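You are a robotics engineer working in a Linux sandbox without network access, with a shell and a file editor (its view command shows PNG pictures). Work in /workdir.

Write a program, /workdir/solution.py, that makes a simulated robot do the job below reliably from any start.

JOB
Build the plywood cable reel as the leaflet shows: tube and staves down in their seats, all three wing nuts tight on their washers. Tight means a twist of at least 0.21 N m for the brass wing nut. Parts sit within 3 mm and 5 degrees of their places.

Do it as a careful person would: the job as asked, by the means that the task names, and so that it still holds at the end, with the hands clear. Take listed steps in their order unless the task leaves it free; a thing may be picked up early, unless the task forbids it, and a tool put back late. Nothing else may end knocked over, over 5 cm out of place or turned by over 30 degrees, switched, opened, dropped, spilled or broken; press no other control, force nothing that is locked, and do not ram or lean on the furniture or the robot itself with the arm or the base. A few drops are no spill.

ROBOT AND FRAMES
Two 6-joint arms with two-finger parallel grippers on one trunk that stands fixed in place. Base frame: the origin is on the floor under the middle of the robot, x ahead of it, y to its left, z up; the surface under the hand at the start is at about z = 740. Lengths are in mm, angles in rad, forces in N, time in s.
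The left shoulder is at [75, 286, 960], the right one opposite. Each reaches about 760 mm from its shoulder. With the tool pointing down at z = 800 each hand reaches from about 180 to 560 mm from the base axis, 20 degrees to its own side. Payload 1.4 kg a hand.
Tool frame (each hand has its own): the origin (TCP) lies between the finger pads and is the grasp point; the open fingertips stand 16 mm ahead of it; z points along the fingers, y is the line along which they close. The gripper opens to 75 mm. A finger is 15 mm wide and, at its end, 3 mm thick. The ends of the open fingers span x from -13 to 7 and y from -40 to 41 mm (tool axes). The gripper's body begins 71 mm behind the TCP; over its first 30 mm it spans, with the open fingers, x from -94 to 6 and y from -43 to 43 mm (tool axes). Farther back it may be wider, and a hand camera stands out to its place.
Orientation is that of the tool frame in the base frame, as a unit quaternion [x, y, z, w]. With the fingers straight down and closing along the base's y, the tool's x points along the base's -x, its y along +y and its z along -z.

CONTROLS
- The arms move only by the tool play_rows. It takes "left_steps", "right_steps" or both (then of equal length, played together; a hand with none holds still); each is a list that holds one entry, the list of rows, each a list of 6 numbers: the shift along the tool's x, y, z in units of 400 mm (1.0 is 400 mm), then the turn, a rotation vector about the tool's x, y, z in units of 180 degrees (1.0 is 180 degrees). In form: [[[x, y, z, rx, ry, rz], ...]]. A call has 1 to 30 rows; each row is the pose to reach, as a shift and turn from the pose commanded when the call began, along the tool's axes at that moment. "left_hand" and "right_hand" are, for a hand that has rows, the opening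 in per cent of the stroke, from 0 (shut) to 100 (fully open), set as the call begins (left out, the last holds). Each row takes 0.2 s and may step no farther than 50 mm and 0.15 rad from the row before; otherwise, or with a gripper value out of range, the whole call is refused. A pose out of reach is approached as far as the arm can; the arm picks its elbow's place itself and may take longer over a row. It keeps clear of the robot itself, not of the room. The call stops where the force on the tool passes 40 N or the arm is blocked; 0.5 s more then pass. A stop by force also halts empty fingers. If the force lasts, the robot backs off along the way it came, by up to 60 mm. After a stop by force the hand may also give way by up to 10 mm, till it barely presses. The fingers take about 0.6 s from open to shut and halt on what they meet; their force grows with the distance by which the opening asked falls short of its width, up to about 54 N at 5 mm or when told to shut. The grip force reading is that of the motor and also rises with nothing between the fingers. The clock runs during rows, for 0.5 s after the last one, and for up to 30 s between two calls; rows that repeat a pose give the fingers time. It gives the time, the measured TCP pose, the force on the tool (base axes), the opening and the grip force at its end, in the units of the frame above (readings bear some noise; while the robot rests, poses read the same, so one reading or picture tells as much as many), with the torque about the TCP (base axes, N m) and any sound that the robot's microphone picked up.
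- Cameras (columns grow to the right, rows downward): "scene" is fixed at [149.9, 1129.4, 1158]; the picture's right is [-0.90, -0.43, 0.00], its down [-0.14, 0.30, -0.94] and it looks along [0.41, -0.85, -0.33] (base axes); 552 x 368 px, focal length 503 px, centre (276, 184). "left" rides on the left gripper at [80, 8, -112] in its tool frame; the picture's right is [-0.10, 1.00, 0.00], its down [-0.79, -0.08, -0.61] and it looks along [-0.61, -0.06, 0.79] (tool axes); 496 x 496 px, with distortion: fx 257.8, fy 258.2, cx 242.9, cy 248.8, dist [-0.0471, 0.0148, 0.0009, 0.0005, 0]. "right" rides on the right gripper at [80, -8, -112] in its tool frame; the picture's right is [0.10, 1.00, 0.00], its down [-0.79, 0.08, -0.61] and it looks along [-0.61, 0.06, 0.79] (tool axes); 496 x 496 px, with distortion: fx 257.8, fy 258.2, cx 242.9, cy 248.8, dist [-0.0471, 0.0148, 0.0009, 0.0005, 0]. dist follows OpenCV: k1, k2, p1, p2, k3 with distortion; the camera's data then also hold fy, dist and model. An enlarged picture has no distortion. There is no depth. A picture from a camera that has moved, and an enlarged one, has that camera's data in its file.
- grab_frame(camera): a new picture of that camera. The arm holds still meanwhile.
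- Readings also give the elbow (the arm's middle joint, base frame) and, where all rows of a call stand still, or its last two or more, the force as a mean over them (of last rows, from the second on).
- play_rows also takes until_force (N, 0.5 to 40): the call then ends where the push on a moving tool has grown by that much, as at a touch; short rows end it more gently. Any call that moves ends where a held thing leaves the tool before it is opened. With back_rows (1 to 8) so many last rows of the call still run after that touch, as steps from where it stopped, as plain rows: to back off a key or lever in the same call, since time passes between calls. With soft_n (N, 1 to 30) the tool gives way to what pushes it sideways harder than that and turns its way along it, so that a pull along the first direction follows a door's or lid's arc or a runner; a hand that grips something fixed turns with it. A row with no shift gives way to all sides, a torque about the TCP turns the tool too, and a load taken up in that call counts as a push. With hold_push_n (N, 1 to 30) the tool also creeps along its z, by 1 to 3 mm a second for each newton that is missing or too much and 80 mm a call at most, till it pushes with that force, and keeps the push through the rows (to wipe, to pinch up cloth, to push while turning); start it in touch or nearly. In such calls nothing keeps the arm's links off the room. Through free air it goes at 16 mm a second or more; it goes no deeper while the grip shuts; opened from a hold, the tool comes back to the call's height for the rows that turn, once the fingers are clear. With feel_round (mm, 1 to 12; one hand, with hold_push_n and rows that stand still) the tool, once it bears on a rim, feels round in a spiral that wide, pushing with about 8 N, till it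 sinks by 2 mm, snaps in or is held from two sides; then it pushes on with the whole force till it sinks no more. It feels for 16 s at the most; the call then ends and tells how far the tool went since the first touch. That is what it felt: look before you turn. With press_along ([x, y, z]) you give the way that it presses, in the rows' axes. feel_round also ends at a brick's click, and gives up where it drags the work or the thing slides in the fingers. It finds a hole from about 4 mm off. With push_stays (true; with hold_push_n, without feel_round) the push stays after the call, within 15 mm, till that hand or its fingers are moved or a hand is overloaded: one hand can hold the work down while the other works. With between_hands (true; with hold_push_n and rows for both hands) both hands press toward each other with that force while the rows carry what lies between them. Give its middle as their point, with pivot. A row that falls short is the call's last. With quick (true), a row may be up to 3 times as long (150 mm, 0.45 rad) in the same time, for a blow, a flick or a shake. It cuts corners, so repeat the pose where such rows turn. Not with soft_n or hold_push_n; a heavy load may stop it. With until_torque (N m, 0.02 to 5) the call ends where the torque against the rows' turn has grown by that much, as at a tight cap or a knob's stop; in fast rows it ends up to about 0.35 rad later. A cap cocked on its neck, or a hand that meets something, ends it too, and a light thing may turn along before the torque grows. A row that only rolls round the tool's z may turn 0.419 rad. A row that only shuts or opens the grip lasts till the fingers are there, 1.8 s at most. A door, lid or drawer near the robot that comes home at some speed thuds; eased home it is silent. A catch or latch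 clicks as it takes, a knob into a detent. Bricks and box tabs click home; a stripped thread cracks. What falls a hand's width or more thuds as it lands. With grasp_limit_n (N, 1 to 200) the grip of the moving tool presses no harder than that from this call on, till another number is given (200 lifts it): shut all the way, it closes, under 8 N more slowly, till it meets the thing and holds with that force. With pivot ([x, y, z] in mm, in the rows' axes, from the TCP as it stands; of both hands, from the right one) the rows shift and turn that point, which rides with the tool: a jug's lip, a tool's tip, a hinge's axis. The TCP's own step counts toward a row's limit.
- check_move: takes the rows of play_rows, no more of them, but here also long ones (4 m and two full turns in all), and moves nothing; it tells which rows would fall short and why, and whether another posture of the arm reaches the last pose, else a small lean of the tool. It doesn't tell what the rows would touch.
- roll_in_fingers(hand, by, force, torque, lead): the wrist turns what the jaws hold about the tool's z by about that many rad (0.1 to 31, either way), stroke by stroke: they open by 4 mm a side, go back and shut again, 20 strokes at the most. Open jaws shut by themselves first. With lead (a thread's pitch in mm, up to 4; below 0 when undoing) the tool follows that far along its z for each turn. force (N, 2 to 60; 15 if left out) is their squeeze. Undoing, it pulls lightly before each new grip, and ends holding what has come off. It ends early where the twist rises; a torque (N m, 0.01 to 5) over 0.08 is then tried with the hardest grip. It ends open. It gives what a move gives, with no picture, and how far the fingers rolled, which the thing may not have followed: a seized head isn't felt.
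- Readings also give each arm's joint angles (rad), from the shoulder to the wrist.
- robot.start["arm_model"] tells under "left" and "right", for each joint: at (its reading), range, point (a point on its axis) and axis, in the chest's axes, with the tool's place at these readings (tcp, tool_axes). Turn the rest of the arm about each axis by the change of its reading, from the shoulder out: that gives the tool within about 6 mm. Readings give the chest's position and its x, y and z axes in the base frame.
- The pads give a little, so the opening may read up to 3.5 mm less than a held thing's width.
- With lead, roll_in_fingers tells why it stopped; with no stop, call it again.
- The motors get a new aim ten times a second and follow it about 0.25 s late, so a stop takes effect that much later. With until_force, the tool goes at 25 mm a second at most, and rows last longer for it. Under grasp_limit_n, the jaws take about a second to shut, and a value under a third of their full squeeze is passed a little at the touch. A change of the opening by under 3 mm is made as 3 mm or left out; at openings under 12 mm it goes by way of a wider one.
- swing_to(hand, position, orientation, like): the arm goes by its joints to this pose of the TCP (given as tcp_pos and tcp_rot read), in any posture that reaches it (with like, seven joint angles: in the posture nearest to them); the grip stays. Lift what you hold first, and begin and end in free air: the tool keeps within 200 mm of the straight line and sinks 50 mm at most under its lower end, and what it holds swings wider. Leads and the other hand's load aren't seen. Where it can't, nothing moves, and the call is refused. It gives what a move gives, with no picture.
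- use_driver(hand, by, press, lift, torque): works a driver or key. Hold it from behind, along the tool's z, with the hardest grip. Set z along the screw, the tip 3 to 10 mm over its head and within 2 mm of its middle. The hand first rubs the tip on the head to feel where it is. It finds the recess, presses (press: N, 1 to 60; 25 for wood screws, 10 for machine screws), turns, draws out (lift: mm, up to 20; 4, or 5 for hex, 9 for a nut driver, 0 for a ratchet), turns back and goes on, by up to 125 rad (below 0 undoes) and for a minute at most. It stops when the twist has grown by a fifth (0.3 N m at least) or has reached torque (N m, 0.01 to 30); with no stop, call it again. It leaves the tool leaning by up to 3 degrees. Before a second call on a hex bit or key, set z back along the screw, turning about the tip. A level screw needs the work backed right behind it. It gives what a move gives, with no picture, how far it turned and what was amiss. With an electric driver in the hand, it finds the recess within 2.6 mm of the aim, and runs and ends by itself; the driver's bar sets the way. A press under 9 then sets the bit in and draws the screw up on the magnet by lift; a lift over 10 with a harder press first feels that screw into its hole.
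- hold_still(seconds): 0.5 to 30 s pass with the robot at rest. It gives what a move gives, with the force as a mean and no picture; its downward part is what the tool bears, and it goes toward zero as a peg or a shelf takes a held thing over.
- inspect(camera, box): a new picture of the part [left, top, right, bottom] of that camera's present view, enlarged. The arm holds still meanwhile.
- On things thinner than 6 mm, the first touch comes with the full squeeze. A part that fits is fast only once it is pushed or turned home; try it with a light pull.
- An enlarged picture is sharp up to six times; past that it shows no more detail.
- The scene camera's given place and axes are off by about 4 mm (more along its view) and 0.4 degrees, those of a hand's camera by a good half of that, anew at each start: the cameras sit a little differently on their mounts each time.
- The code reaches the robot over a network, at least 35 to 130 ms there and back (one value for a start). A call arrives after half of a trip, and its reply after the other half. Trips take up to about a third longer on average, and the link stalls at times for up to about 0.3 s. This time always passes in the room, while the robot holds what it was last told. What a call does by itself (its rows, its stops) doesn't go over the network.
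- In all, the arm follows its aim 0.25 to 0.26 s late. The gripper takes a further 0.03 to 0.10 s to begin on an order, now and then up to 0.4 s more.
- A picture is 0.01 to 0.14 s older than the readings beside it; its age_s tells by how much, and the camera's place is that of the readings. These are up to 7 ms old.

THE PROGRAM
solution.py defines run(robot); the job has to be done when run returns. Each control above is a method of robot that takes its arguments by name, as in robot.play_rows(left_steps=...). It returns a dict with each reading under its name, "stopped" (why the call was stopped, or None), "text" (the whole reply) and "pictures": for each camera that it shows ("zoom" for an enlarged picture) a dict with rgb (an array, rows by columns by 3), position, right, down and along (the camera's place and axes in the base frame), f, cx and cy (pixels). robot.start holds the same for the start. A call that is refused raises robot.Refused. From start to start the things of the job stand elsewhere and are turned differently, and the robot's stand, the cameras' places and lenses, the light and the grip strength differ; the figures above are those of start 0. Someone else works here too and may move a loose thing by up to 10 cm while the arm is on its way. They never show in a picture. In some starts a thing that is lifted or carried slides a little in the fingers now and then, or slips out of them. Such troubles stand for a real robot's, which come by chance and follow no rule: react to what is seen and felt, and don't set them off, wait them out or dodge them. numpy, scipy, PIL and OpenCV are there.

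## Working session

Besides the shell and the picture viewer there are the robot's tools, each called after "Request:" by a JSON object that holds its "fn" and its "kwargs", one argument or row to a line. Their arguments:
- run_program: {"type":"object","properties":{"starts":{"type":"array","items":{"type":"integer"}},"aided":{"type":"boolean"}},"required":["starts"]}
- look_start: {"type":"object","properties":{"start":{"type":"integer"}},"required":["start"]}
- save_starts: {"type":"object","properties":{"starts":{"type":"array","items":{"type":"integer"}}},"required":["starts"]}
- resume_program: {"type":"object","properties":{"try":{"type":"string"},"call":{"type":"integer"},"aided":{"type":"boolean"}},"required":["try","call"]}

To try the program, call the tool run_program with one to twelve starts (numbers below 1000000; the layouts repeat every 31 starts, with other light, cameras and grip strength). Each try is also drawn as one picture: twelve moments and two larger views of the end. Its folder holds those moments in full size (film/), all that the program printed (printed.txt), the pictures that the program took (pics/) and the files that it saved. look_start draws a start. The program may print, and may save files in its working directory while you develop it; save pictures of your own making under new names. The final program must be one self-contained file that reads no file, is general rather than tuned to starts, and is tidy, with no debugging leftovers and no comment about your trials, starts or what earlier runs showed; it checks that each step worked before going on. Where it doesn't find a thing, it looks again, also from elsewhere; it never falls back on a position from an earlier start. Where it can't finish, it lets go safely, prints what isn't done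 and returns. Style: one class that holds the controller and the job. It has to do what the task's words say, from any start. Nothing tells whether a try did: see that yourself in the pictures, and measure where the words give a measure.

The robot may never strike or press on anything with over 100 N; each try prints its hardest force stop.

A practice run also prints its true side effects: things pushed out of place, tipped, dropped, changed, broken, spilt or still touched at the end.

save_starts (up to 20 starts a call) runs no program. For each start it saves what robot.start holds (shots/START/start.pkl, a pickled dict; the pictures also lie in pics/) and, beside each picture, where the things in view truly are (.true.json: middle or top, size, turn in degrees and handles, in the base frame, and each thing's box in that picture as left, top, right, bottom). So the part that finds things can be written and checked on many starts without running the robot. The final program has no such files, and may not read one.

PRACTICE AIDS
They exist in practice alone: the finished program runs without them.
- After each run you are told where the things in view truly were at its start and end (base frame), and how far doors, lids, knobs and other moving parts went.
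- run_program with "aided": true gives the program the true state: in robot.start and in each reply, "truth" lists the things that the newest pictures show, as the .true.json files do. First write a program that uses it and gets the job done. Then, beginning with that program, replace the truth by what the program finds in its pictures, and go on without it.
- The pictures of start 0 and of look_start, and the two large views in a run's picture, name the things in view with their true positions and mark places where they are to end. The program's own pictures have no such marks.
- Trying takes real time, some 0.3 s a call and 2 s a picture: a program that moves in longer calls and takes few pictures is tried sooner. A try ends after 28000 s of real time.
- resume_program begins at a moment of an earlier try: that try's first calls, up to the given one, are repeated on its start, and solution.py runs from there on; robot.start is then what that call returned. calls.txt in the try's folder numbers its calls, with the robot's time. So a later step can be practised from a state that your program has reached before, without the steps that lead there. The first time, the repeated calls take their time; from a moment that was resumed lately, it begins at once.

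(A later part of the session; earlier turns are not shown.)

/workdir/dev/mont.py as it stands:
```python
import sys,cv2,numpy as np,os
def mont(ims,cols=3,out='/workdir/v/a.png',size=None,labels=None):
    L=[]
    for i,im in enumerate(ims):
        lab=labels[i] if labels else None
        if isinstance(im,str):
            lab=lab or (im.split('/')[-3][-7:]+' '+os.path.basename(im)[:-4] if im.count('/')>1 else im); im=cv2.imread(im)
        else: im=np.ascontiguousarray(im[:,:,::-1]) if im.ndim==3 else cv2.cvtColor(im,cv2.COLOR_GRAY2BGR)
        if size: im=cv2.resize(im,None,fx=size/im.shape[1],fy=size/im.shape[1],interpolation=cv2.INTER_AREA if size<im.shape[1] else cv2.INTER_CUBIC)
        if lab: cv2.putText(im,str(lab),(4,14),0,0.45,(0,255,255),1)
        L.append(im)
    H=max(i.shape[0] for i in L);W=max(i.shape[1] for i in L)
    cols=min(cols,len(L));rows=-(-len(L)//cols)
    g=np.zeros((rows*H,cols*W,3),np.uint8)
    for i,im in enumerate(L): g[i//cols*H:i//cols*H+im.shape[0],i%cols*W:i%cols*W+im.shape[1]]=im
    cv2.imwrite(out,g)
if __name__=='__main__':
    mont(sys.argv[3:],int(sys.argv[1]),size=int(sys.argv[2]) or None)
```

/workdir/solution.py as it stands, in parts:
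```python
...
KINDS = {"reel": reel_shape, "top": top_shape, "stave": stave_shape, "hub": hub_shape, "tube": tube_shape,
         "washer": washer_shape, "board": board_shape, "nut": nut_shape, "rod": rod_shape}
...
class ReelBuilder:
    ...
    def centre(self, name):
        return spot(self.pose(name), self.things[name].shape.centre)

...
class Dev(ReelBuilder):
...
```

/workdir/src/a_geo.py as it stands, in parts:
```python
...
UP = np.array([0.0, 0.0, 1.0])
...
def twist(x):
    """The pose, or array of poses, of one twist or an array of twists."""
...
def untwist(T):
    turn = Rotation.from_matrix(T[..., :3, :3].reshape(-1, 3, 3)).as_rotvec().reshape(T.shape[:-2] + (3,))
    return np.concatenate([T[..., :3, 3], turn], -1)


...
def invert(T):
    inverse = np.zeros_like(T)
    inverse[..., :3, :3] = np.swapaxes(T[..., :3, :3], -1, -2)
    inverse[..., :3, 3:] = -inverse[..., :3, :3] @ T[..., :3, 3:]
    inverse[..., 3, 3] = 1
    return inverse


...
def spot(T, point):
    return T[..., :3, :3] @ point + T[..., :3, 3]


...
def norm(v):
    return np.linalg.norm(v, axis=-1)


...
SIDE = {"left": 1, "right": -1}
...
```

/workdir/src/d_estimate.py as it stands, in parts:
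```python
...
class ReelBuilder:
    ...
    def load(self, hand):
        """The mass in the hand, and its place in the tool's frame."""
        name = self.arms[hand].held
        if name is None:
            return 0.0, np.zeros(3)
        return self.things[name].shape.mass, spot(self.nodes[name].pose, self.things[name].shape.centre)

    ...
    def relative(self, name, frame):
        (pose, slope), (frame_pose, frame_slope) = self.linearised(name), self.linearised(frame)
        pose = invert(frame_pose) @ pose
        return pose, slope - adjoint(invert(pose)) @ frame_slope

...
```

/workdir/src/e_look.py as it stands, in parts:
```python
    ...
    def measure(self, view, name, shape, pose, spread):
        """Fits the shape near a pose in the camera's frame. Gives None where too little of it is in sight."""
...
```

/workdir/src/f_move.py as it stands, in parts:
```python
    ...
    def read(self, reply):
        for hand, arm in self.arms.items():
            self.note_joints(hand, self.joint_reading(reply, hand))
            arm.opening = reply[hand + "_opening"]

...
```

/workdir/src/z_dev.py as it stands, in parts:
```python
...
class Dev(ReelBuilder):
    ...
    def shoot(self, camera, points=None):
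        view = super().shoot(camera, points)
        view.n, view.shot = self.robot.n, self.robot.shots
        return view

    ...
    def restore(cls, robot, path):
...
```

```bash
cd /workdir; cat src/h_handle.py src/i_nuts.py src/j_job.py src/z_dev.py; cat dev/t_top.py dev/t_all.py
```

```text
    # ------------------------------------------------------------ handling

    def touch_down(self, hand, goal, allowed, via=()):
        """Lowers the tool onto a pose at which it, or what it holds, meets a surface."""
        self.glide(hand, [*via, self.poised(hand, goal)])
        self.settle(hand, goal, allowed, tries=5)
        self.lower(hand, (self.pose(hand) - goal)[2, 3] + 7)

    def withdraw(self, hand):
        """Leaves a tight place by the way that led into it."""
        arm = self.arms[hand]
        way, arm.way_out = arm.way_out, []
        if way:
            self.glide(hand, way, free=False)

    def grasp(self, hand, name, grasp):
        """Shuts the jaws on a thing. Gives False, without touching it, where it turns out to lie otherwise than planned."""
        arm, thing, planned = self.arms[hand], self.things[name], self.pose(name)
        self.travel(hand, self.approach(name, planned, grasp.pose)[0], grasp.opening)
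        if self.look(hand, [name])[name] is False:
            thing.lost = True
            raise Trouble(f"the {name} is not where it was")
        change = untwist(invert(planned @ grasp.pose) @ self.pose(name) @ grasp.pose)
        if norm(change[:3]) > 12 or norm(change[3:]) > 0.2:
            return False
        hover, near, goal = self.approach(name, self.pose(name), grasp.pose)
        arm.way_out, arm.clear = [near, hover], grasp.opening
        if thing.kind == "top":
            self.glide(hand, [near])
            self.look(hand, [name])
            near, goal = self.approach(name, self.pose(name), grasp.pose)[1:]
            self.glide(hand, [goal], step=4)
            self.settle(hand, goal, (1.5, 1.5, 0.04, 0.04), FINGERTIP * UP)
        elif grasp.floor:
            self.touch_down(hand, goal, (1.2, None, 0.02, 0.04), [near])
        else:
            self.glide(hand, [near, goal])
            self.settle(hand, goal, (1.5, 4, 0.03, 0.04), tries=4)
        self.set_jaws(hand, grasp.shut, 30 if thing.shape.mass < 0.05 else 200)
        thing.grasp = grasp
        if not self.holds(hand, grasp):
            self.set_jaws(hand, grasp.opening)
            raise Trouble(f"the jaws missed the {name}")
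        return True

    def holds(self, hand, grasp):
        opening = self.arms[hand].opening
        return opening > 1.5 if grasp.width is None else -5 < opening - grasp.width < 5

    def pick(self, move, name):
        hand, grasp, thing = move.hand, move.grasp, self.things[name]
        thing.failed.append(move.index)
        if self.grasp(hand, name, grasp):
            self.reparent(name, hand)
            self.arms[hand].held = name
            self.loosen(name, self.slack(name) / 4)
            self.withdraw(hand)
            self.check_hold(hand)
        thing.failed.pop()

    def check_hold(self, hand):
        """Makes sure that the hand still has its thing, and sees how it sits in the fingers."""
        name = self.arms[hand].held
        grasp = self.things[name].grasp
        if not self.holds(hand, grasp):
            raise Trouble(f"the {name} has left the fingers")
        if grasp.width is not None and self.look(hand, [name])[name] is False:
            self.loosen(name, 6 * self.slack(name))
            if self.look(hand, [name])[name] is False:
                print(f"the {name} doesn't look right in the fingers")

    def let_go(self, hand, parent=None):
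        """Opens the jaws on a thing that is borne by something else now, and withdraws."""
        arm = self.arms[hand]
        name, grasp = arm.held, invert(self.nodes[arm.held].pose)
        self.reparent(name, parent)
        arm.held = None
        self.relax(hand)
        self.set_jaws(hand, self.things[name].grasp.opening)
        arm.way_out = self.approach(name, self.pose(name), grasp)[1::-1]
        self.withdraw(hand)

    def put(self, move, name):
        """Sets the held thing down on a free spot."""
        hand, thing = move.hand, self.things[name]
        self.travel(hand, self.approach(name, move.place, invert(self.nodes[name].pose))[0])
        self.check_hold(hand)
        hover, near, goal = self.approach(name, move.place, invert(self.nodes[name].pose))
        self.arms[hand].way_out = [near, hover]
        self.touch_down(hand, goal, (3, None, 0.025, 0.06), [near])
        result = shift(*(self.pose(name) - move.place)[:2, 3]) @ move.result
        self.let_go(hand)
        self.anchor(name, None, result, self.room_spread(name, result, 2, 0.7, 0.01, 2 / thing.shape.radius))
        thing.lost = thing.grasp.width is None

    def locate(self, name):
        """Searches for a thing near where it was, from several sides, and then all over the table."""
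        near, views = self.centre(name), []
        self.things[name].lost = True
        offsets = {hand: near[:2] - self.nodes[hand + " base"].pose[:2, 3] for hand in SIDE}
        nearer = min(SIDE, key=lambda hand: norm(offsets[hand]))
        for count, (hand, side) in enumerate([(nearer, 0.2), (nearer, -0.2), (OTHER[nearer], 0.0)]):
            distance, heading = norm(offsets[hand]), np.arctan2(offsets[hand][1], offsets[hand][0]) + side
            radius = np.clip(distance - 110, 240, 440)
            tool = pointing(polar(radius, heading, 25), heading, (radius - 240) / 450, 2 * side)
            self.travel(hand, self.nodes[hand + " base"].pose @ tool, 75)
            views.append(self.shoot(hand))
            if count and self.find(views, name, self.stances(name), near[:2], 140, least=0.65):
                return
        for hand in SIDE:
            self.park(hand)
        if not self.find(views + self.survey_pictures(), name, self.stances(name)):
            raise Trouble(f"the {name} is nowhere to be seen")

    def recover(self):
        """After trouble: notes what has left the fingers, and gets the hands out of tight places."""
        for hand, arm in self.arms.items():
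            if arm.held and not self.holds(hand, self.things[arm.held].grasp):
                name, arm.held = arm.held, None
                self.reparent(name, None)
                self.things[name].lost = True
            if arm.way_out and not arm.held:
                self.relax(hand)
                self.set_jaws(hand, arm.clear)
            try:
                self.withdraw(hand)
            except Trouble as trouble:
                print(trouble)

    def bring(self, name, to_seat=True):
        """Brings a part to its seat, or just out of the reel's way, by as many picks and puts as that takes."""
        troubles = 0
        for _ in range(24):
            try:
                if self.things[name].lost:
                    self.locate(name)
                move = self.plan(name, self.seats(name) if to_seat else None)
                if self.nodes[name].parent != move.hand:
                    self.pick(move, name)
                elif move.last and to_seat:
                    return self.mount(move, name)
                else:
                    self.put(move, name)
                    if move.last and not self.things[name].lost:
                        return
            except Trouble as trouble:
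                print(trouble)
                troubles += 1
                self.recover()
                if troubles > 7:
                    break
        raise Trouble(f"the {name} could not be brought to its place")

    # ------------------------------------------------------------ mounting

    def sight(self, hand, name, guide, seat, whole=False):
        """Observes the held part together with what it is to go onto."""
        shape = self.things[name].shape
        foot = shape.outline[shape.outline[:, 2] < shape.low[2] + 25]
        points = np.vstack([carry(self.pose(name), foot), carry(self.pose(guide) @ seat, foot)])
        if whole:
            points = np.vstack([points, carry(self.pose("reel"), self.shapes["reel"].outline)])
        names = ["reel"] + [other for other in self.others(name) if self.nodes[other].parent == "reel"
                            and (whole or self.things[other].kind in ("rod", "hub", "top"))] + [name]
        seen = self.look(hand, names, points)
        if seen[name] is False:
            self.check_hold(hand)
        return seen

    def aim(self, hand, name, guide, seat, miss):
        """Poises the held part over the point where it meets its guide. Gives the point of the tool that it leads with."""
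        seating, shape = SEATINGS[self.things[name].kind], self.things[name].shape
        level, tilt, yaw = seating.aim
        for count in range(4):
            self.sight(hand, name, guide, seat)
            goal = shift(*miss) @ self.pose(guide) @ seat @ shift(z=seating.guide) @ invert(self.nodes[name].pose)
            focus = spot(self.nodes[name].pose, np.r_[shape.centre[:2], shape.low[2]])
            loose = 1 + 0.25 * count
            if not self.settle(hand, goal, (level * loose, None, tilt * loose, yaw * loose), focus):
                break
        return focus

    def height_over(self, name, guide, seat):
        shape = self.things[name].shape
        return (spot(self.pose(name), shape.centre) - spot(self.pose(guide) @ seat, shape.centre))[2]

    def mount(self, move, name):
        """Puts the held part into its seat, lets go, and checks that it is down."""
        hand, thing, arm = move.hand, self.things[name], self.arms[move.hand]
        seating, guide = SEATINGS[thing.kind], "reel"
        if thing.kind in ("washer", "nut"):
            guide = min((f"rod {k}" for k in range(3)), key=lambda rod: norm((self.pose(rod) - move.place)[:2, 3]))
        seat = invert(self.pose(guide)) @ move.place

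        def entry():
            return [pose @ invert(self.nodes[name].pose) for pose in self.entry(name, self.pose(guide) @ seat)]

        self.travel(hand, entry()[0])
        self.check_hold(hand)
        if self.sight(hand, name, guide, seat, whole=True)["reel"] is False:
            self.note_trouble("reel not seen")
        arm.way_out = entry()[1::-1]
        meeting = self.pose(guide) @ seat @ shift(z=seating.guide) @ invert(self.nodes[name].pose)
        self.glide(hand, [entry()[1], self.poised(hand, meeting)])
        for attempt in range(6):
            focus = self.aim(hand, name, guide, seat, self.rng.normal(size=2) * 0.5 * (attempt > 1))
            if thing.kind == "nut":
                return self.screw_on(hand, name, guide)
            self.lower(hand, self.height_over(name, guide, seat) - seating.guide + 11, focus)
            self.note_step(name, "lowered", self.height_over(name, guide, seat) - seating.guide)
            if self.height_over(name, guide, seat) < seating.guide - 3:
                break
            self.lower(hand, -POISE, focus)
        else:
            raise Trouble(f"the {name} doesn't go in")
        self.glide(hand, [entry()[-1]], step=3, free=False, press=3 + 9.81 * thing.shape.mass, focus=focus)
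        self.note_step(name, "pressed", self.height_over(name, guide, seat))
        self.let_go(hand, "reel")
        thing.seat = invert(self.pose("reel")) @ self.pose(guide) @ seat
        self.anchor(name, "reel", thing.seat, [0.8, 0.8, 2, 0.015, 0.015, 0.015])
        self.look(hand, ["reel", name])
        self.look(hand, [name, "reel"])
        self.note_step(name, "seated", untwist(invert(thing.seat) @ self.nodes[name].pose) * [1, 1, 1, 57, 57, 57])

    def note_step(self, *what):
        pass

    def note_trouble(self, what):
        print(what)

    # ------------------------------------------------------------ wing nuts

    def swing(self, hand, rod, height, grasp, angles):
        """The joint readings at which the tool holds a nut on a rod, at a height over the rod's tip, turned by angles."""
        return self.solve(hand, self.pose(rod) @ shift(z=height) @ turn("z", angles) @ grasp)

    def screw_on(self, hand, name, rod):
        arm, thing = self.arms[hand], self.things[name]
        focus = self.nodes[name].pose[:3, 3]
        self.lower(hand, self.height_over(name, rod, EYE) + 5, focus)
        state = lambda: untwist(invert(self.pose(rod)) @ self.pose(name))
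        self.note_step("lowered", state())
        self.look(hand, [name, rod])
        self.note_step("seen", state())
        grasp, start = invert(self.nodes[name].pose), state()[5]
        angles = start - np.arange(0, 4.2, 0.13)
        path = self.swing(hand, rod, -1.5, grasp, angles)
        count = np.cumprod(joint_slack(path) > 0.03).sum()
        self.play({hand: path[:count]}, free=False, press=4, focus=focus)
        self.note_step("turned", count * 0.13, state())
        self.look(hand, [name, rod])
        self.note_step("seen", state())
        self.play({hand: arm.q[None]}, free=False, press=-4, focus=focus)
        self.note_step("pulled", state())
        self.look(hand, [name, rod])
        self.snapshot("first")
        self.rod, self.end = rod, angles[count - 1]

    # ------------------------------------------------------------ the job

    def survey_pictures(self):
        """Pictures of the whole table, from both hands high above it and from the scene camera."""
        views = []
        for stations in zip(*SURVEY_STATIONS.values()):
            paths = {}
            for hand, (heading, radius, height, lean, roll) in zip(SURVEY_STATIONS, stations):
                goal = arm_joints(pointing(polar(radius, heading, height - 960), heading, lean, roll))
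                paths[hand] = self.paced(np.array([self.arms[hand].q, goal]), 30, 15)
            self.play(paths, opening=75)
            views += [self.shoot(hand) for hand in SIDE]
        return views + [self.shoot("scene")]

    def stances(self, name):
        """The ways in which a thing may lie: its rest, the height of its floor, and how loose its tilt is."""
        kind = kind_of(name)
        rests = self.shapes[kind].rests
        if kind == "top":
            return [(rests[0], TABLE, 0.12)]
        if kind == "washer":
            return [(EYE, TABLE + 16, 0.01), (EYE, TABLE + 4, 0.04)]
        if kind == "nut":
            raised = [self.pose("top")[2, 3]] if self.things["top"].seat is not None else []
            return [(rest, floor, 0.04) for floor in raised + [TABLE + 2] for rest in rests]
        return [(rests[0], TABLE, 0.002 if kind == "reel" else 0.004)]

    def survey(self):
        """Finds the parts and maps the table. What stays hidden is searched for again when it is needed."""
        views = self.survey_pictures()
        for name in PARTS:
            if not self.find(views, name, self.stances(name)):
                self.register(name, shift(450, 0, TABLE), np.ones(6))
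                self.things[name].lost = True
        self.place_board()
        self.map_table(views)
        for k, place in enumerate(ROD_PLACES):
            self.register(f"rod {k}", shift(*place + ROD_TOP * UP), [0.2, 0.2, 0.4, 0.002, 0.002, 0.001], "reel")

    def seats(self, name):
        """The poses in the room at which a part may be mounted."""
        kind = kind_of(name)
        yaws = {"stave": np.zeros(1), "top": THIRDS, "hub": THIRDS}.get(kind, HEADINGS)
        places = [EYE]
        if kind == "stave":
            places = turn("z", THIRDS + PI / 3)
        elif kind in ("washer", "nut"):
            places = [shift(*self.nodes[f"rod {k}"].pose[:2, 3]) for k in range(3)]
        taken = [thing.seat for thing in self.things.values() if thing.kind == kind and thing.seat is not None]
        seats = np.array([shift(z=SEATINGS[kind].height) @ place @ turn("z", yaw) for place in places for yaw in yaws])
        centre = self.shapes[kind].centre
        return self.pose("reel") @ seats[[all(norm(spot(seat, centre) - spot(other, centre)) > 20 for other in taken)
                                          for seat in seats]]

    def choose_station(self):
        """The nearest free place for the reel at which the left hand can turn a nut on each rod, and what is in the way."""
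        here, base = self.centre("reel")[:2], self.nodes["left base"].pose[:2, 3]
        places = np.vstack([here, np.stack(np.meshgrid(np.arange(280, 560, 8.0), np.arange(-60, 460, 8.0)), -1).reshape(-1, 2)])
        drags, radii = norm(places - here), norm(places - base)
        sweeps = np.where(drags > 0, SWEEP - 20 + np.minimum(drags / 6, 20), 0)
        costs = drags / 60 + (np.maximum(radii - STATION_RADIUS, 0) / 9) ** 2 + (np.maximum(330 - radii, 0) / 20) ** 2
        costs += 2 * (drags > 0) + (np.maximum(140 - self.inland[map_cells(places)], 0) / 15) ** 2 * (drags > 0)
        costs += np.where(self.off_rest[map_cells(places)] < sweeps, 1000, 0)
        blockers = {}
        for name in self.others("reel"):
            if self.nodes[name].parent is None:
                outline = carry(self.pose(name), self.things[name].shape.outline)[:, None, :2]
                overlap = sweeps - segment_distance(outline, here, places).min(0)
                if kind_of(name) in ("board", "washer", "top"):
                    costs += (np.maximum(overlap, 0) / 3) ** 2
                else:
                    blockers[name] = overlap > 0
                    costs += 4 * blockers[name]
        best = costs.argmin()
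        return places[best], [name for name, blocks in blockers.items() if blocks[best]]

    def drag_reel(self, place):
        """Pulls the reel over the table by one of its rods."""
        grasps = self.shapes["reel"].grasps
        poses = np.array([grasp.pose for grasp in grasps])
        start, way = self.pose("reel"), np.r_[place - self.centre("reel")[:2], 0]
        leading = unit((start @ poses - start)[:, :2, 3]) @ unit(way[:2])
        costs = {hand: 4 * (1 - leading) + sum(self.move_cost(hand, "reel", shift(*share * way) @ start, poses, grasps[0].opening, False)
                                               for share in (0, 0.5, 1.1)) for hand in SIDE}
        hand = min(SIDE, key=lambda hand: costs[hand].min())
        if np.isinf(costs[hand].min()):
            raise Trouble("no way to pull the reel")
        grasp = grasps[costs[hand].argmin()]
        if self.grasp(hand, "reel", grasp):
            before = self.pose(hand)
            try:
                self.glide(hand, [shift(*way + 6 * unit(way)) @ before], step=5, free=False, press=1.5)
            finally:
                pose = shift(*(self.pose(hand) - before)[:2, 3]) @ self.pose("reel")
                self.anchor("reel", None, pose, self.room_spread("reel", pose, 3 + norm(way) / 20, 0.5, 0.002, norm(way) / 600))
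                self.arms[hand].way_out = self.approach("reel", self.pose(hand), EYE)[1::-1]
            self.relax(hand)
            self.set_jaws(hand, grasp.opening)
            self.withdraw(hand)
            self.things["reel"].lost = not self.look(hand, ["reel"])["reel"]

    def station_reel(self):
        """Brings the bottom flange to where the left hand can work all three rods from above."""
        for _ in range(5):
            try:
                if self.things["reel"].lost:
                    self.locate("reel")
                place, blockers = self.choose_station()
                if norm(place - self.centre("reel")[:2]) < 14:
                    return
                self.kept = self.centre("reel")[:2], place
                for name in blockers:
                    self.bring(name, to_seat=False)
                self.drag_reel(place)
            except Trouble as trouble:
                print(trouble)
                self.recover()
            finally:
                self.kept = None



# ================================================================ development harness (not part of the final program)
import os, pickle, time, json, traceback
np.set_printoptions(precision=2, suppress=True, linewidth=220)
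cv2.setNumThreads(1)


class Recorder:
    def __init__(self, robot):
        self.real, self.start, self.Refused = robot, robot.start, robot.Refused
        self.log, self.n, self.t, self.truth, self.shots, self.last = [], 0, 0.0, None, 0, robot.start

    def __getattr__(self, name):
        def call(**k):
            self.n += 1
            r = getattr(self.real, name)(**k)
            e = dict(r)
            e['pictures'] = {c: {a: b for a, b in p.items() if a != 'rgb'} for c, p in r.get('pictures', {}).items()}
            self.shots += len(e['pictures'])
            self.log.append((name, k, e))
            self.t = r.get('t', self.t)
            self.truth = r.get('truth', self.truth)
            if 'left_tcp_pos' in r: self.last = r
            if r.get('stopped'): print('   STOP', self.n, r['stopped'])
            if name == 'play_rows':
                extra = [l for l in r['text'].split('\n') if not l.startswith(('left_', 'right_', 'chest', 't:', 'stops so far')) and 'allow a turn' not in l and l.strip()]
                if extra: print('   TEXT', self.n, ' | '.join(extra)[:260])
            return r
        return call


class Dev(ReelBuilder):
    def __init__(self, robot):
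        super().__init__(robot)
        self.fits = []

    def say(self, *a):
        print('[%d %.0fs]' % (self.robot.n, self.robot.t), *a, flush=True)

    def shoot(self, camera, points=None):
        view = super().shoot(camera, points)
        view.n, view.shot = self.robot.n, self.robot.shots
        return view

    def note_fit(self, view, name, fit):
        self.fits.append(dict(n=view.n, shot=view.shot, name=name, camera=view.camera, quality=fit.quality, surprise=fit.surprise, pose=fit.pose, cam=view.pose,
                              px=project(view, carry(fit.pose, fit.edges[:, 0])).astype(np.float32), good=fit.good, info=getattr(fit, 'information', None),
                              joints=view.joints, load={h: self.load(h) for h in SIDE}))

    def note_find(self, name, best):
        self.finds = getattr(self, 'finds', []) + [(name, round(best.quality, 2))]

    def note_step(self, *what):
        self.say(*[np.round(w, 2) if not isinstance(w, str) else w for w in what])

    def plan(self, name, seats):
        t0 = time.process_time(); m = super().plan(name, seats)
        self.say('plan', name, ' '.join('%s%d/%.0f' % (c[0][0], c[1], c[2]) for c in self.chain), '%.0fs' % (time.process_time() - t0))
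        return m

    def settle(self, hand, goal, allowed, focus=np.zeros(3), tries=7):
        n = super().settle(hand, goal, allowed, focus, tries)
        self.settles = getattr(self, 'settles', []) + [(self.robot.n, n)]
        return n

    def dump(self):
        start = {k: v for k, v in self.robot.start.items()}
        pickle.dump(dict(n0=getattr(self, 'n0', 0), start=start, log=self.robot.log, fits=self.fits, settles=getattr(self, 'settles', [])), open('log.pkl', 'wb'))

    def snapshot(self, tag=''):
        state = {k: v for k, v in self.__dict__.items() if k not in ('robot', 'shapes', 'fits', 'things')}
        state['things'] = {n: SimpleNamespace(**{k: v for k, v in vars(t).items() if k != 'shape'}) for n, t in self.things.items()}
        state['lenses'] = {c: SimpleNamespace(f=v.f, centre=v.centre, size=v.size) for c, v in self.lenses.items()}
        pickle.dump(state, open('snap_%04d.pkl' % self.robot.n, 'wb'))
        if tag: self.say('SNAP', tag)

    @classmethod
    def restore(cls, robot, path):
        self = cls.__new__(cls)
        self.__dict__.update(pickle.load(open(path, 'rb')))
        self.robot, self.fits = robot, []
        self.shapes = {kind: make() for kind, make in KINDS.items()}
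        for t in self.things.values(): t.shape = self.shapes[t.kind]
        robot.n = self.n0 = int(path[-8:-4])
        return self


def run(robot):
    b = Dev.restore(Recorder(robot), '/workdir/runs/015_start6/snap_0168.pkl')
    try:
        for name in ['hub', 'washer 0', 'washer 1', 'washer 2', 'nut 0']:
            b.bring(name); b.snapshot(name)
    except Exception:
        traceback.print_exc(limit=-3)
    finally:
        b.dump()
def run(robot):
    b = Dev(Recorder(robot))
    try:
        b.survey(); b.snapshot('survey')
        b.station_reel(); b.snapshot('stationed')
        for name in ['tube', 'stave 0', 'stave 1', 'stave 2', 'top', 'hub', 'washer 0']:
            b.bring(name); b.snapshot(name)
    except Exception:
        traceback.print_exc(limit=-3)
    finally:
        b.dump()
```

```bash
cd /workdir; ls runs | tail -30; python3 - <<'E'
import json,glob
f=sorted(glob.glob('shots/6/**/*.true.json',recursive=True))
print(f)
seen=set()
for p in f:
    d=json.load(open(p))
    for t in (d if isinstance(d,list) else d.get('things',d)):
        k=t.get('name')
        if k in seen: continue
        seen.add(k)
        print(json.dumps(t)[:400])
E
cat dev/pv.py; cat dev/lg.py
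```

```text
006_start6
006_start8
007_start4
008_start4
009_start0
009_start12
009_start26
009_start5
010_start0
010_start1
010_start10
010_start11
010_start2
010_start3
010_start4
010_start5
010_start6
010_start7
010_start8
010_start9
011_start26
011_start5
012_start26
012_start5
013_start26
013_start5
014_start1
014_start6
015_start6
016_start6
['shots/6/pics/000_left.true.json', 'shots/6/pics/000_right.true.json', 'shots/6/pics/000_scene.true.json']
{"name": "bottom flange with tie rods", "centre": [430.0, 224.0, 820.0], "size": [268.0, 268.0, 159.0], "yaw": -87.0, "tilt": 0, "foot_top_z": [740.0, 899.0], "box": [176, 62, 386, 296]}
{"name": "arbor tube", "centre": [607.0, 238.0, 808.0], "size": [32.0, 32.0, 136.0], "yaw": -102.0, "tilt": 0, "foot_top_z": [740.0, 876.0], "box": [284, 269, 320, 329]}
{"name": "drum stave", "centre": [293.0, -270.0, 803.0], "size": [40.0, 125.0, 126.0], "yaw": -143.0, "tilt": 0, "foot_top_z": [740.0, 866.0]}
{"name": "top flange", "centre": [437.0, 551.0, 768.0], "size": [268.0, 268.0, 18.0], "yaw": 79.0, "tilt": 0, "foot_top_z": [759.0, 777.0], "box": [427, 84, 498, 250]}
{"name": "hub plate", "centre": [517.0, 5.0, 748.0], "size": [122.0, 124.0, 16.0], "yaw": 178.0, "tilt": 0, "foot_top_z": [740.0, 756.0], "box": [107, 221, 186, 275]}
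{"name": "wide washer", "centre": [391.0, 12.0, 757.0], "size": [23.0, 22.0, 2.0], "yaw": -94.0, "tilt": 0, "foot_top_z": [756.0, 758.0], "box": [104, 176, 123, 195]}
{"name": "brass wing nut", "centre": [246.0, 22.0, 745.0], "size": [33.0, 14.0, 18.0], "yaw": 11.0, "tilt": 113, "foot_top_z": [735.0, 755.0], "box": [47, 24, 77, 64]}
{"name": "hardware board", "centre": [354.0, -30.0, 748.0], "size": [130.0, 130.0, 16.0], "yaw": -94.0, "tilt": 0, "foot_top_z": [740.0, 756.0], "box": [-11, 93, 141, 211]}
{"name": "flange rest", "centre": [457.0, 496.0, 752.0], "size": [120.0, 210.0, 25.0], "yaw": -79.0, "tilt": 0, "foot_top_z": [740.0, 765.0], "box": [423, 92, 498, 252]}
# pv.py run size cols n1 n2 ... : pictures of calls with fitted edges
import glob,sys,pickle,cv2,numpy as np
sys.path.insert(0,'/workdir/dev')
from mont import mont
run='/workdir/runs/'+sys.argv[1]; d=pickle.load(open(run+'/log.pkl','rb')); n0=d.get('n0',0)
f=[x for x in sorted(glob.glob(run+'/pics/*.png')) if '/000_' not in x]
shots=[i for i,(n,k,r) in enumerate(d['log'],n0+1) for _ in r.get('pictures',{})]
f=f[len(f)-len(shots):]; ims=[];labs=[]
for a in sys.argv[4:]:
    n=int(a.strip('r')); 
    if n not in shots: n=min(shots,key=lambda s:abs(s-n))
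    im=cv2.imread(f[shots.index(n)])[:,:,::-1].copy(); lab=str(n)
    for x in d['fits']:
        if x['n']==n and 'r' not in a:
            lab+=' %s %.2f'%(x['name'][:2],x['quality'])
            for u,g in zip(x['px'],x['good']): cv2.circle(im,(int(u[0]*4),int(u[1]*4)),4,(0,255,0) if g else (255,0,0),-1,cv2.LINE_AA,2)
    ims.append(im);labs.append(lab)
mont(ims,int(sys.argv[3]),size=int(sys.argv[2]),labels=labs)
# lg.py run first last [hand] : one line per call
import pickle,sys,numpy as np
np.set_printoptions(precision=1,suppress=True,linewidth=200)
d=pickle.load(open('/workdir/runs/%s/log.pkl'%sys.argv[1],'rb')); a,b=int(sys.argv[2]),int(sys.argv[3]); h=sys.argv[4] if len(sys.argv)>4 else 'left'
n0=d.get('n0',0)
for i,(n,k,r) in enumerate(d['log'],n0+1):
    if a<=i<=b:
        if 'left_tcp_pos' in r:
            print(i,n[:4],len(k.get(h+'_steps',[[]])[0]),k.get(h+'_hand','') and round(k[h+'_hand']*.75),np.array(r[h+'_tcp_pos']),'F',np.array(r[h+'_ft_force']),'o',r[h+'_opening'],r[h+'_grip_force'],r['stopped'] or '')
        else:
            print(i,n[:4],' '.join('%s q%.2f s%.0f n%d'%(f['name'],f['quality'],f['surprise'],len(f['good'])) for f in d['fits'] if f['n']==i))
```

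```bash
cd /workdir; python3 dev/pv.py 016_start6 496 3 199r 208r 217r 199 208 217
```

```text
(no output)
```

View /workdir/v/a.png

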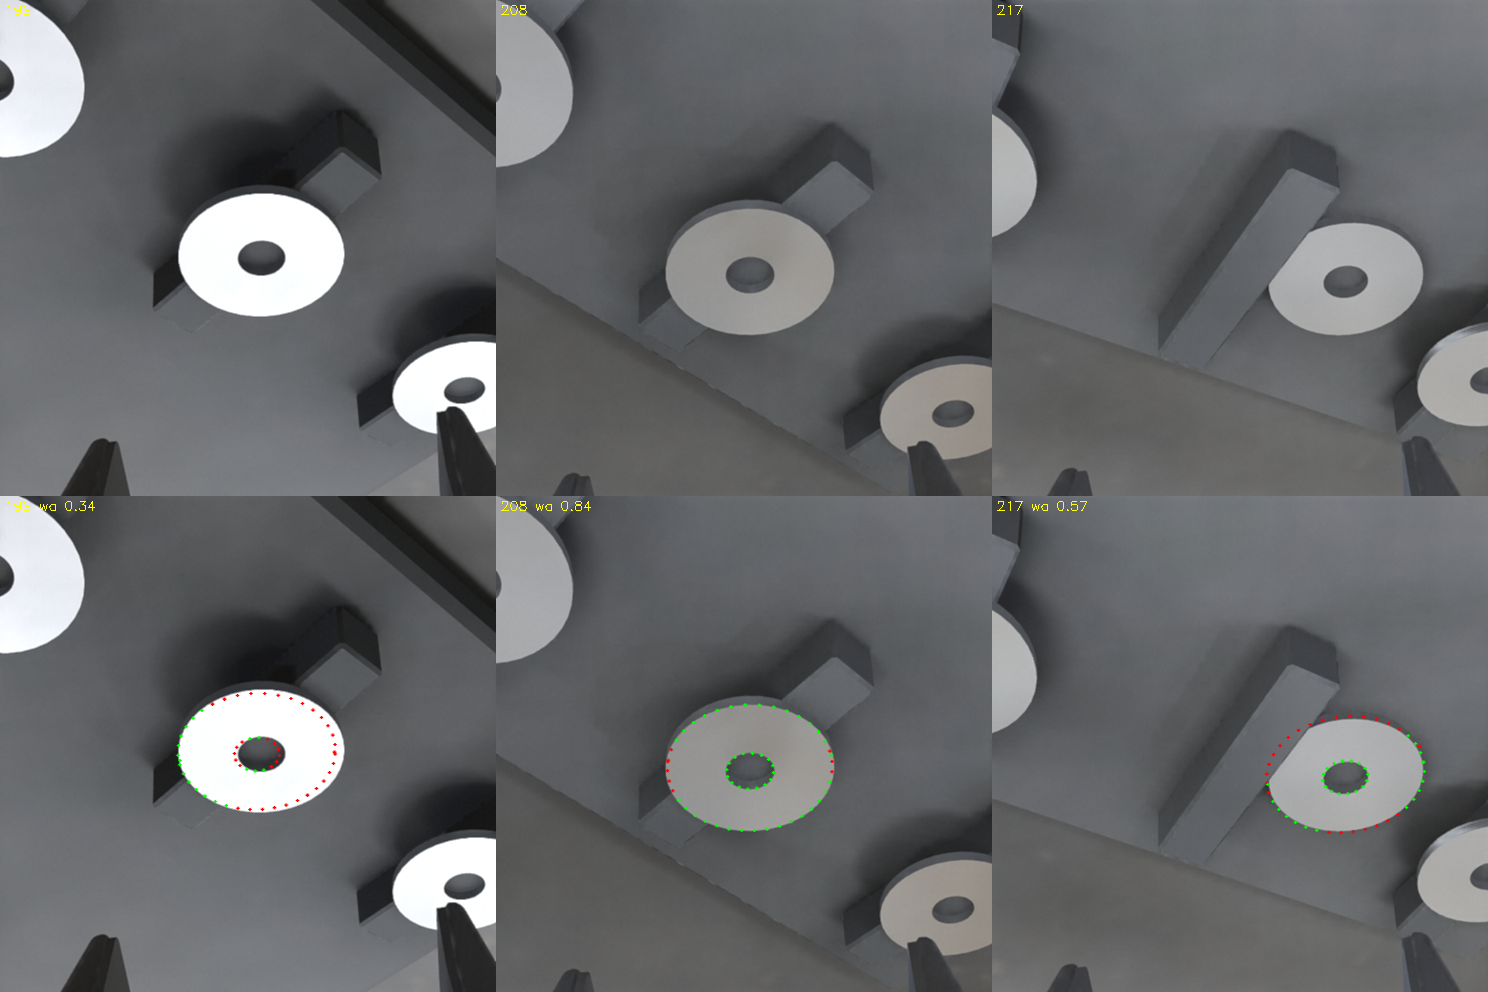

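```bash
cd /workdir; ls runs/016_start6 runs/015_start6; cat dev/p5.py dev/p4.py; cat > dev/q1.py <<'E'
import sys,pickle,glob,json
sys.path.insert(0,'/workdir')
from solution import *
class R: 
    n=0
for p in ['runs/016_start6/snap_0197.pkl']+sorted(glob.glob('snaps/*.pkl')):
    b=Dev.__new__(Dev); b.__dict__.update(pickle.load(open(p,'rb')))
    b.shapes={k:m() for k,m in KINDS.items()} if not 'S' in globals() else S
    S=b.shapes
    for t in b.things.values(): t.shape=S[t.kind]
    print(p,[b.centre(n).round(1).tolist() for n in b.things if n.startswith(('washer','board'))])
E
python3 dev/q1.py
```

```text
runs/015_start6:
calls.txt
film
film.png
log.pkl
pics
printed.txt
snap_0152.pkl
snap_0168.pkl
solution.py

runs/016_start6:
calls.txt
film
film.png
log.pkl
pics
printed.txt
snap_0197.pkl
solution.py
# kinematic dry run of the planner on a survey snapshot
exec(open('/workdir/dev/replay.py').read())
class R: n=0; t=0
def park(b,h): b.arms[h].q=arm_joints(pointing(polar(250,0.6*SIDE[h],40),0.6*SIDE[h],0.2))
def go(b,h,tool,opening):
    park(b,OTHER[h]); q=b.solve(h,tool); rows=b.route(h,q,opening); b.arms[h].q=q; return len(rows)
def bring(b,name,seat=True):
    out=[]; t0=time.time(); th=b.things[name]
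    for it in range(6):
        m=b.plan(name,b.seats(name) if seat else None); 
        if it==0: c=b.chain[0][2]
        h=m.hand; g=m.grasp
        a=b.approach(name,b.pose(name),g.pose); n1=go(b,h,a[0],g.opening)
        b.anchor(name,h,invert(g.pose),np.ones(6)); b.arms[h].held=name; th.grasp=g
        tool=b.entry(name,m.place)[0]@g.pose if m.last and seat else b.approach(name,m.place,g.pose)[0]
        n2=go(b,h,tool,g.width or 20); b.arms[h].held=None
        lean=np.degrees(np.arccos(-a[0][2,2])); lean2=np.degrees(np.arccos(-tool[2,2]))
        out.append('%s%s(%.0f>%.0f,%d,%d)'%(h[0].upper(),'~' if g.width is None else '',lean,lean2,n1,n2))
        b.anchor(name,None,m.result,np.ones(6)); b.arms[h].q=b.solve(h,b.approach(name,b.entry(name,m.place)[-1] if m.last and seat else m.place,g.pose)[0])
        if m.last:
            if seat: b.reparent(name,'reel'); th.seat=b.nodes[name].pose
            break
    return '%s %.0f %s %.0fs'%(name,c,' '.join(out),time.time()-t0)
for s in map(int,sys.argv[1:]):
    b=Dev.restore(R(),glob.glob(f'/workdir/snaps/{s}/*.pkl')[0]); o=[]
    place,blk=b.choose_station(); b.kept=(b.centre('reel')[:2],place)
    for name in blk:
        try: o.append(bring(b,name,False))
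        except Trouble as e: o.append('!!! %s'%e)
    b.nodes['reel'].pose[:2,3]=place; b.kept=None
    for name in ['tube','stave 0','stave 1','stave 2','top','hub','washer 0','washer 1','washer 2','nut 0','nut 1','nut 2']:
        try: o.append(bring(b,name))
        except Trouble as e:
            o.append('!!! %s %s'%(name,e)); 
            for a in b.arms.values(): a.held=None
            b.anchor(name,None,b.seats(name)[0],np.ones(6)); b.reparent(name,'reel'); b.things[name].seat=b.nodes[name].pose
    print(s,' | '.join(o),flush=True)
exec(open('/workdir/dev/replay.py').read())
for s in map(int,sys.argv[1:]):
    b=Dev(Recorder(Replay(glob.glob(f'/workdir/runs/01[012]_start{s}')[0]))); t0=time.time(); b.survey()
    os.makedirs(f'/workdir/snaps/{s}',exist_ok=True); os.chdir(f'/workdir/snaps/{s}'); os.system('rm -f *.pkl'); pickle_n=b.robot.n; b.say=lambda *a:None; st=b.__dict__.pop('say'); b.snapshot()
    print(s,round(time.time()-t0),[f for f in b.finds if f[1]<0.75],compare(b,truth(s)) if 0 else '',b.centre('reel').round(),b.choose_station())
runs/016_start6/snap_0197.pkl [[384.7, -36.9, 757.1], [381.8, -80.7, 757.1], [387.7, 6.8, 757.2], [352.6, -33.7, 744.4]]
```

```bash
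cd /workdir; cat runs/016_start6/printed.txt | head -30; python3 dev/lg.py 016_start6 197 218 left; python3 dev/lg.py 016_start6 197 218 right | grep play; cat dev/replay.py
```

```text
[168 0s] plan hub l148/4 0s
[180 262s] plan hub l192/1 0s
[191 279s] hub lowered -10.22
[192 280s] hub pressed -0.81
[197 284s] hub seated [ 0.28  0.15 -1.14  0.26  0.03 -0.39]
[197 284s] SNAP hub
[197 284s] plan washer 0 l93/7 6s
the washer 0 is not where it was
[205 309s] plan washer 0 l21/7 5s
the jaws missed the washer 0
[215 335s] plan washer 0 l15/6 5s
[217 341s] plan washer 0 r47/7 3s
the jaws missed the washer 0
[232 372s] plan washer 0 l86/8 3s
the jaws missed the washer 0
[243 400s] plan washer 0 r35/7 1s
the jaws missed the washer 0
[259 432s] plan washer 0 r41/7 2s
the washer 0 is not where it was
[265 441s] plan washer 0 l3/7 3s
the washer 0 is not where it was
[272 460s] plan washer 0 l99/7 3s
the washer 0 is not where it was
Traceback (most recent call last):
  File "solution.py", line 2094, in run
    b.bring(name); b.snapshot(name)
    ~~~~~~~^^^^^^
  File "solution.py", line 1775, in bring
    raise Trouble(f"the {name} could not be brought to its place")
<run_path>.Trouble: the washer 0 could not be brought to its place
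197 insp hub q0.82 s1 n175 reel q0.17 s0 n59
198 play 21 36 [396.1 -25.9 817.3] F [-8.1  5.1  0.9] o 36.3 0.1 
199 insp washer 0 q0.34 s0 n56
200 play 30  [ 268.5  442.7 1001.6] F [4.5 1.7 3.2] o 36.3 0.0 
201 play 1  [ 268.   443.2 1001.6] F [5.1 1.7 3. ] o 36.3 0.1 
202 play 0  [ 267.8  443.2 1001.4] F [4.1 1.6 2.7] o 36.3 0.1 
203 grab washer 0 q1.00 s0 n56
204 play 0  [ 267.6  443.2 1001.3] F [4.3 1.4 3.1] o 36.3 0.0 
205 grab washer 0 q1.00 s0 n56
206 play 0  [ 267.1  443.2 1000.9] F [2.6 1.7 2.5] o 36.3 0.1 
207 play 19 36 [377.2 -45.9 815.9] F [-5.3  8.7  0.6] o 36.3 0.0 
208 insp washer 0 q0.84 s9 n56
209 play 9  [381.9 -45.1 774.9] F [ 0.8 -0.5  2.4] o 36.3 0.1 
210 play 5  [381.5 -45.3 773.9] F [-4.7  5.6  6.1] o 36.3 0.3 
211 play 1 0.0 [379.  -42.8 773.6] F [-4.2  4.4  6.8] o 0.0 1.9 
212 play 1 36 [384.8 -47.9 774.1] F [-4.6  4.7  5.5] o 35.9 0.1 
213 play 1  [385.4 -48.3 775.8] F [-2.7  2.9  0.1] o 35.9 0.0 
214 play 1 36 [385.4 -48.3 775.9] F [-2.2  3.4  0.6] o 35.9 0.3 
215 play 9  [375.2 -49.6 819.7] F [ 0.2  1.4 -3.2] o 35.9 0.0 
216 play 6 36 [370.6 -47.6 818.7] F [ 6.4 -8.2 -1.2] o 35.9 0.1 
217 insp washer 0 q0.57 s9 n56
218 play 19  [ 267.4  441.6 1000.3] F [4.7 1.1 2.8] o 35.9 0.1 
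198 play 0  [ 261.8 -439.7  999.1] F [-0.4 -0.8  0.4] o 29.2 0.1 
200 play 0  [ 261.7 -439.7  999.2] F [-0.1 -0.4 -0.8] o 29.2 0.0 
201 play 0  [ 261.7 -439.7  999.2] F [ 0.6 -0.1  0.8] o 29.2 0.1 
202 play 14 75 [257.2 -56.1 993.5] F [-3.4 -5.1 -3.5] o 75.1 0.0 
204 play 7 75 [ 335.  -153.2  991.3] F [-2.3  0.1  0. ] o 75.1 0.1 
206 play 16  [ 264.8 -443.3 1001.3] F [ 4.7 -1.9  3.2] o 75.1 0.0 
207 play 0  [ 264.5 -443.2 1001.1] F [ 3.4 -1.3  1.3] o 75.1 0.1 
209 play 0  [ 264.3 -443.1 1001. ] F [ 3.6 -1.5  2.3] o 75.1 0.0 
210 play 0  [ 264.2 -443.  1000.7] F [ 4.1 -1.2  1. ] o 75.1 0.2 
211 play 0  [ 264.1 -443.  1000.7] F [ 4.3 -0.8  1.6] o 75.1 0.0 
212 play 0  [ 264.  -443.  1000.6] F [ 3.9 -1.9  1. ] o 75.1 0.1 
213 play 0  [ 264.  -443.  1000.6] F [ 4.3 -0.8  1.8] o 75.1 0.1 
214 play 0  [ 263.9 -442.9 1000.6] F [ 3.2 -0.4  2. ] o 75.1 0.2 
215 play 0  [ 263.8 -442.9 1000.5] F [ 3.4 -1.3  1.7] o 75.1 0.0 
216 play 0  [ 263.4 -442.9 1000.4] F [ 3.3 -1.3  1.5] o 75.1 0.2 
218 play 0  [ 263.  -442.8 1000.2] F [ 2.  -0.8  1.7] o 75.1 0.0 
import time,sys,glob,json,pickle,os
sys.path.insert(0,'/workdir/dev')
for f in sorted(glob.glob('/workdir/src/*.py')): 
    pass
_src=''.join(open(f).read() for f in sorted(glob.glob('/workdir/src/[a-z]_*.py')))
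open('/tmp/all_%d.py'%os.getpid(),'w').write(_src)
exec(compile(_src,'/tmp/all_%d.py'%os.getpid(),'exec'))
from mont import mont
class Replay:
    class Refused(Exception): pass
    def __init__(self,run):
        d=pickle.load(open(run+'/log.pkl','rb')); self.start=d['start']; self.log=d['log']; self.i=0
        self.pics=[f for f in sorted(glob.glob(run+'/pics/*.png')) if not os.path.basename(f).startswith('000')]; self.k=0
    def __getattr__(self,name):
        def call(**k):
            n,a,r=self.log[self.i]; self.i+=1
            assert n==name,(n,name,self.i)
            r=dict(r); r['pictures']={c:dict(p) for c,p in r.get('pictures',{}).items()}
            for p in r['pictures'].values():
                p['rgb']=cv2.imread(self.pics[self.k])[:,:,::-1].copy(); self.k+=1
            return r
        return call
NAMES={'bottom flange with tie rods':'reel','arbor tube':'tube','drum stave':'stave','top flange':'top','hub plate':'hub','wide washer':'washer','brass wing nut':'nut','hardware board':'board'}
def truth(start):
    out={}
    for f in glob.glob(f'/workdir/shots/{start%31}/pics/*.true.json'):
        for t in json.load(open(f))['things']: out[(t['name'],tuple(t['centre']))]=t
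    return list(out.values())
def run_truth(b):
    out={}
    for r in [b.robot.start]+[e[2] for e in b.robot.log]:
        for t in r.get('truth',[]): out[(t['name'],tuple(t['centre']))]=t
    return list(out.values())
def bbox_centre(b,name):
    sh=b.things[name].shape; return spot(b.pose(name),(sh.low+sh.high)/2)
def compare(b,tr):
    out=[]; off=bbox_centre(b,'reel')-[x for x in tr if NAMES.get(x['name'])=='reel'][0]['centre']
    for name,t in b.things.items():
        c=bbox_centre(b,name)-off*(name!='reel'); cand=[x for x in tr if NAMES.get(x['name'])==t.kind]
        if not cand: out.append(f'{name}: ? {c.round()}'); continue
        x=min(cand,key=lambda x:norm(x['centre']-c)); P=b.pose(name)
        yaw=np.degrees(np.arctan2(P[1,0],P[0,0])); tilt=np.degrees(np.arccos(np.clip(P[2,2],-1,1)))
        e=c-x['centre']; dy={'reel':wrap(yaw-x['yaw']+90,120),'stave':wrap(yaw-x['yaw'],360),'nut':wrap(yaw-x['yaw']-90,360),'top':wrap(yaw-x['yaw']+90,120),'hub':wrap(yaw-x['yaw']+90,120)}.get(t.kind,0)
        if norm(e)>3.5 or abs(dy)>4 or abs(tilt-x['tilt'])>3: out.append(f"{name}:{e.round().astype(int).tolist()} dy{dy:.0f} t{tilt:.0f}/{x['tilt']}")
    return out
def overlay(b,v,k=1):
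    im=cv2.resize(v.rgb,None,fx=k,fy=k,interpolation=cv2.INTER_CUBIC)
    for name,t in b.things.items():
        Z=invert(v.pose)@b.pose(name); e=b.visible_edges(v,name,t.shape,Z)
        for u in project(v,carry(Z,e[:,0])): cv2.circle(im,tuple(int(x*4) for x in ((u+.5)*k-.5)),3,(0,255,0),-1,cv2.LINE_AA,2)
    return im
```

```bash
cd /workdir; cat > dev/q2.py <<'E'
exec(open('/workdir/dev/replay.py').read())
run='/workdir/runs/016_start6'
d=pickle.load(open(run+'/log.pkl','rb')); n0=d['n0']
class R: n=0;t=0
b=Dev.restore(R(),run+'/snap_0197.pkl')
for h in SIDE: print(h, (b.arms[h].errors*1000).round(1), untwist(invert(b.arms[h].base)@b.nodes[h+' base'].pose)*[1,1,1,1e3,1e3,1e3], untwist(invert(b.arms[h].mount)@b.nodes[h+' camera'].pose)*[1,1,1,1e3,1e3,1e3])
for n in b.things: print(n,b.pose(n)[:3,3].round(1), np.sqrt(np.diag(b.covariance[b.nodes[n].at,b.nodes[n].at]))[:3])
f=[x for x in sorted(glob.glob(run+'/pics/*.png')) if '/000_' not in x]
shots=[i for i,(n,k,r) in enumerate(d['log'],n0+1) for _ in r.get('pictures',{})]
f=f[len(f)-len(shots):]
class P:
    n=0;shots=0
    def inspect(s,**k): return s.r
    grab_frame=inspect
b.robot=P()
for i,(n,k,r) in enumerate(d['log'],n0+1):
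    if i<=197 or i>217: continue
    if 'left_tcp_pos' in r:
        b.read(r); print(i,b.pose('left')[:3,3], spot(b.pose('left'),16*UP), np.array(r['left_tcp_pos']))
    elif i in (199,208):
        r['pictures']['zoom']['rgb']=cv2.imread(f[shots.index(i)])[:,:,::-1].copy(); b.robot.r=r
        v=b.shoot('left',np.array([[400,0,757.]]))
        pose,slope=b.relative('washer 0','left camera'); S=slope@b.covariance@slope.T
        print('sd',np.sqrt(np.diag(S)))
        fit=b.measure(v,'washer 0',b.things['washer 0'].shape,pose,np.diag([8,8,8,.05,.05,.001])**2)
        print(i,fit.quality,(b.pose('washer 0')[:3,:3]@fit.twist[:3]),fit.twist[3:]*57, norm(pose[:3,3]))
E
python3 dev/q2.py
```

```text
left [[-2.7 -8.6 21.7  8.3 15.9 38.5]
 [ 0.   0.5  0.4  7.1  5.3  0.2]
 [ 1.5 -0.  -6.3 -6.9  0.4  1.3]
 [-2.9 -1.4 -0.2  0.4 -1.2 -0.8]
 [ 0.  -0.1  0.1 -0.1  2.5  0.3]
 [-0.  -0.1 -0.2 -0.2 -0.1  0.1]] [  4.27  -8.02  -0.53  -0.85 -14.85  -0.11] [2.42 1.31 2.49 0.84 1.17 0.8 ]
right [[  0.7   6.6   9.6  -4.6 -10.9 -39.3]
 [  0.    1.1   0.7   3.3   1.7   0. ]
 [  2.9   1.6   2.7  -4.2 -10.5  -0.8]
 [ -2.5  -0.9   0.2  -0.5  -0.6  -0.2]
 [  0.    0.1   0.   -0.    3.2   0.1]
 [ -0.    0.    0.   -0.   -0.   -0. ]] [ -2.9   -0.77  -0.92  -4.07 -24.06   0.04] [-0.1   1.48  0.64 -2.24 -0.55 -0.19]
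reel [425.7 219.2 752.5] [1.61 2.07 0.48]
top [425.3 219.  884.4] [0.24 0.25 0.33]
stave 0 [425.8 219.3 745.7] [0.22 0.19 0.18]
stave 1 [424.9 219.  746.3] [0.39 0.44 0.24]
stave 2 [426.1 219.1 745.7] [0.54 0.5  0.4 ]
hub [425.6 219.7 883.4] [0.39 0.48 0.5 ]
tube [425.4 219.  747. ] [0.17 0.17 0.11]
washer 0 [384.9 -36.6 756.1] [1.63 1.57 0.45]
washer 1 [382.  -80.5 756.1] [1.59 1.57 0.47]
washer 2 [387.9   7.  756.2] [1.68 1.56 0.43]
nut 0 [ 575.2 -120.4  748.6] [0.96 1.7  1.52]
nut 1 [241.   25.6 749.7] [1.27 1.83 1.56]
nut 2 [ 226.9 -133.5  749.7] [0.88 1.66 1.39]
board [350.2 -34.1 740. ] [1.  1.  0.5]
rod 0 [399.7 259.7 899.2] [0.1  0.12 0.13]
rod 1 [403.7 176.9 899.7] [0.11 0.11 0.11]
rod 2 [473.5 221.9 899.4] [0.1  0.13 0.11]
198 [398.44 -26.74 816.69] [394.23 -31.27 801.93] [396.1 -25.9 817.3]
sd [0.91 0.94 0.77 0.01 0.01 0.08]
199 1.0 [5.09 3.72 6.67] [-0.28  0.23  0.  ] 186.155124192169
200 [264.61 433.12 999.13] [267.15 434.96 983.44] [ 268.5  442.7 1001.6]
201 [264.13 433.51 999.03] [266.66 435.36 983.34] [ 268.   443.2 1001.6]
202 [263.84 433.56 998.88] [266.37 435.4  983.18] [ 267.8  443.2 1001.4]
204 [263.69 433.56 998.79] [266.21 435.4  983.09] [ 267.6  443.2 1001.3]
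206 [263.27 433.52 998.46] [265.78 435.36 982.77] [ 267.1  443.2 1000.9]
207 [377.48 -44.89 815.78] [381.87 -40.52 801.03] [377.2 -45.9 815.9]
sd [0.84 0.93 0.78 0.01 0.01 0.08]
208 1.0 [-4.36 -3.78  5.44] [-0.29  0.11 -0.  ] 182.48633501665716
209 [381.29 -44.73 775.19] [386.12 -40.41 760.57] [381.9 -45.1 774.9]
210 [381.27 -44.51 774.19] [386.07 -40.16 759.56] [381.5 -45.3 773.9]
211 [379.25 -41.37 773.94] [383.89 -36.79 759.33] [379.  -42.8 773.6]
212 [384.37 -46.93 774.33] [389.32 -42.65 759.73] [384.8 -47.9 774.1]
213 [384.81 -47.18 775.1 ] [389.78 -42.92 760.5 ] [385.4 -48.3 775.8]
214 [384.82 -47.19 775.18] [389.79 -42.93 760.58] [385.4 -48.3 775.9]
215 [375.28 -47.98 818.28] [380.03 -43.44 803.7 ] [375.2 -49.6 819.7]
216 [371.25 -45.26 817.33] [376.92 -41.99 802.73] [370.6 -47.6 818.7]
```

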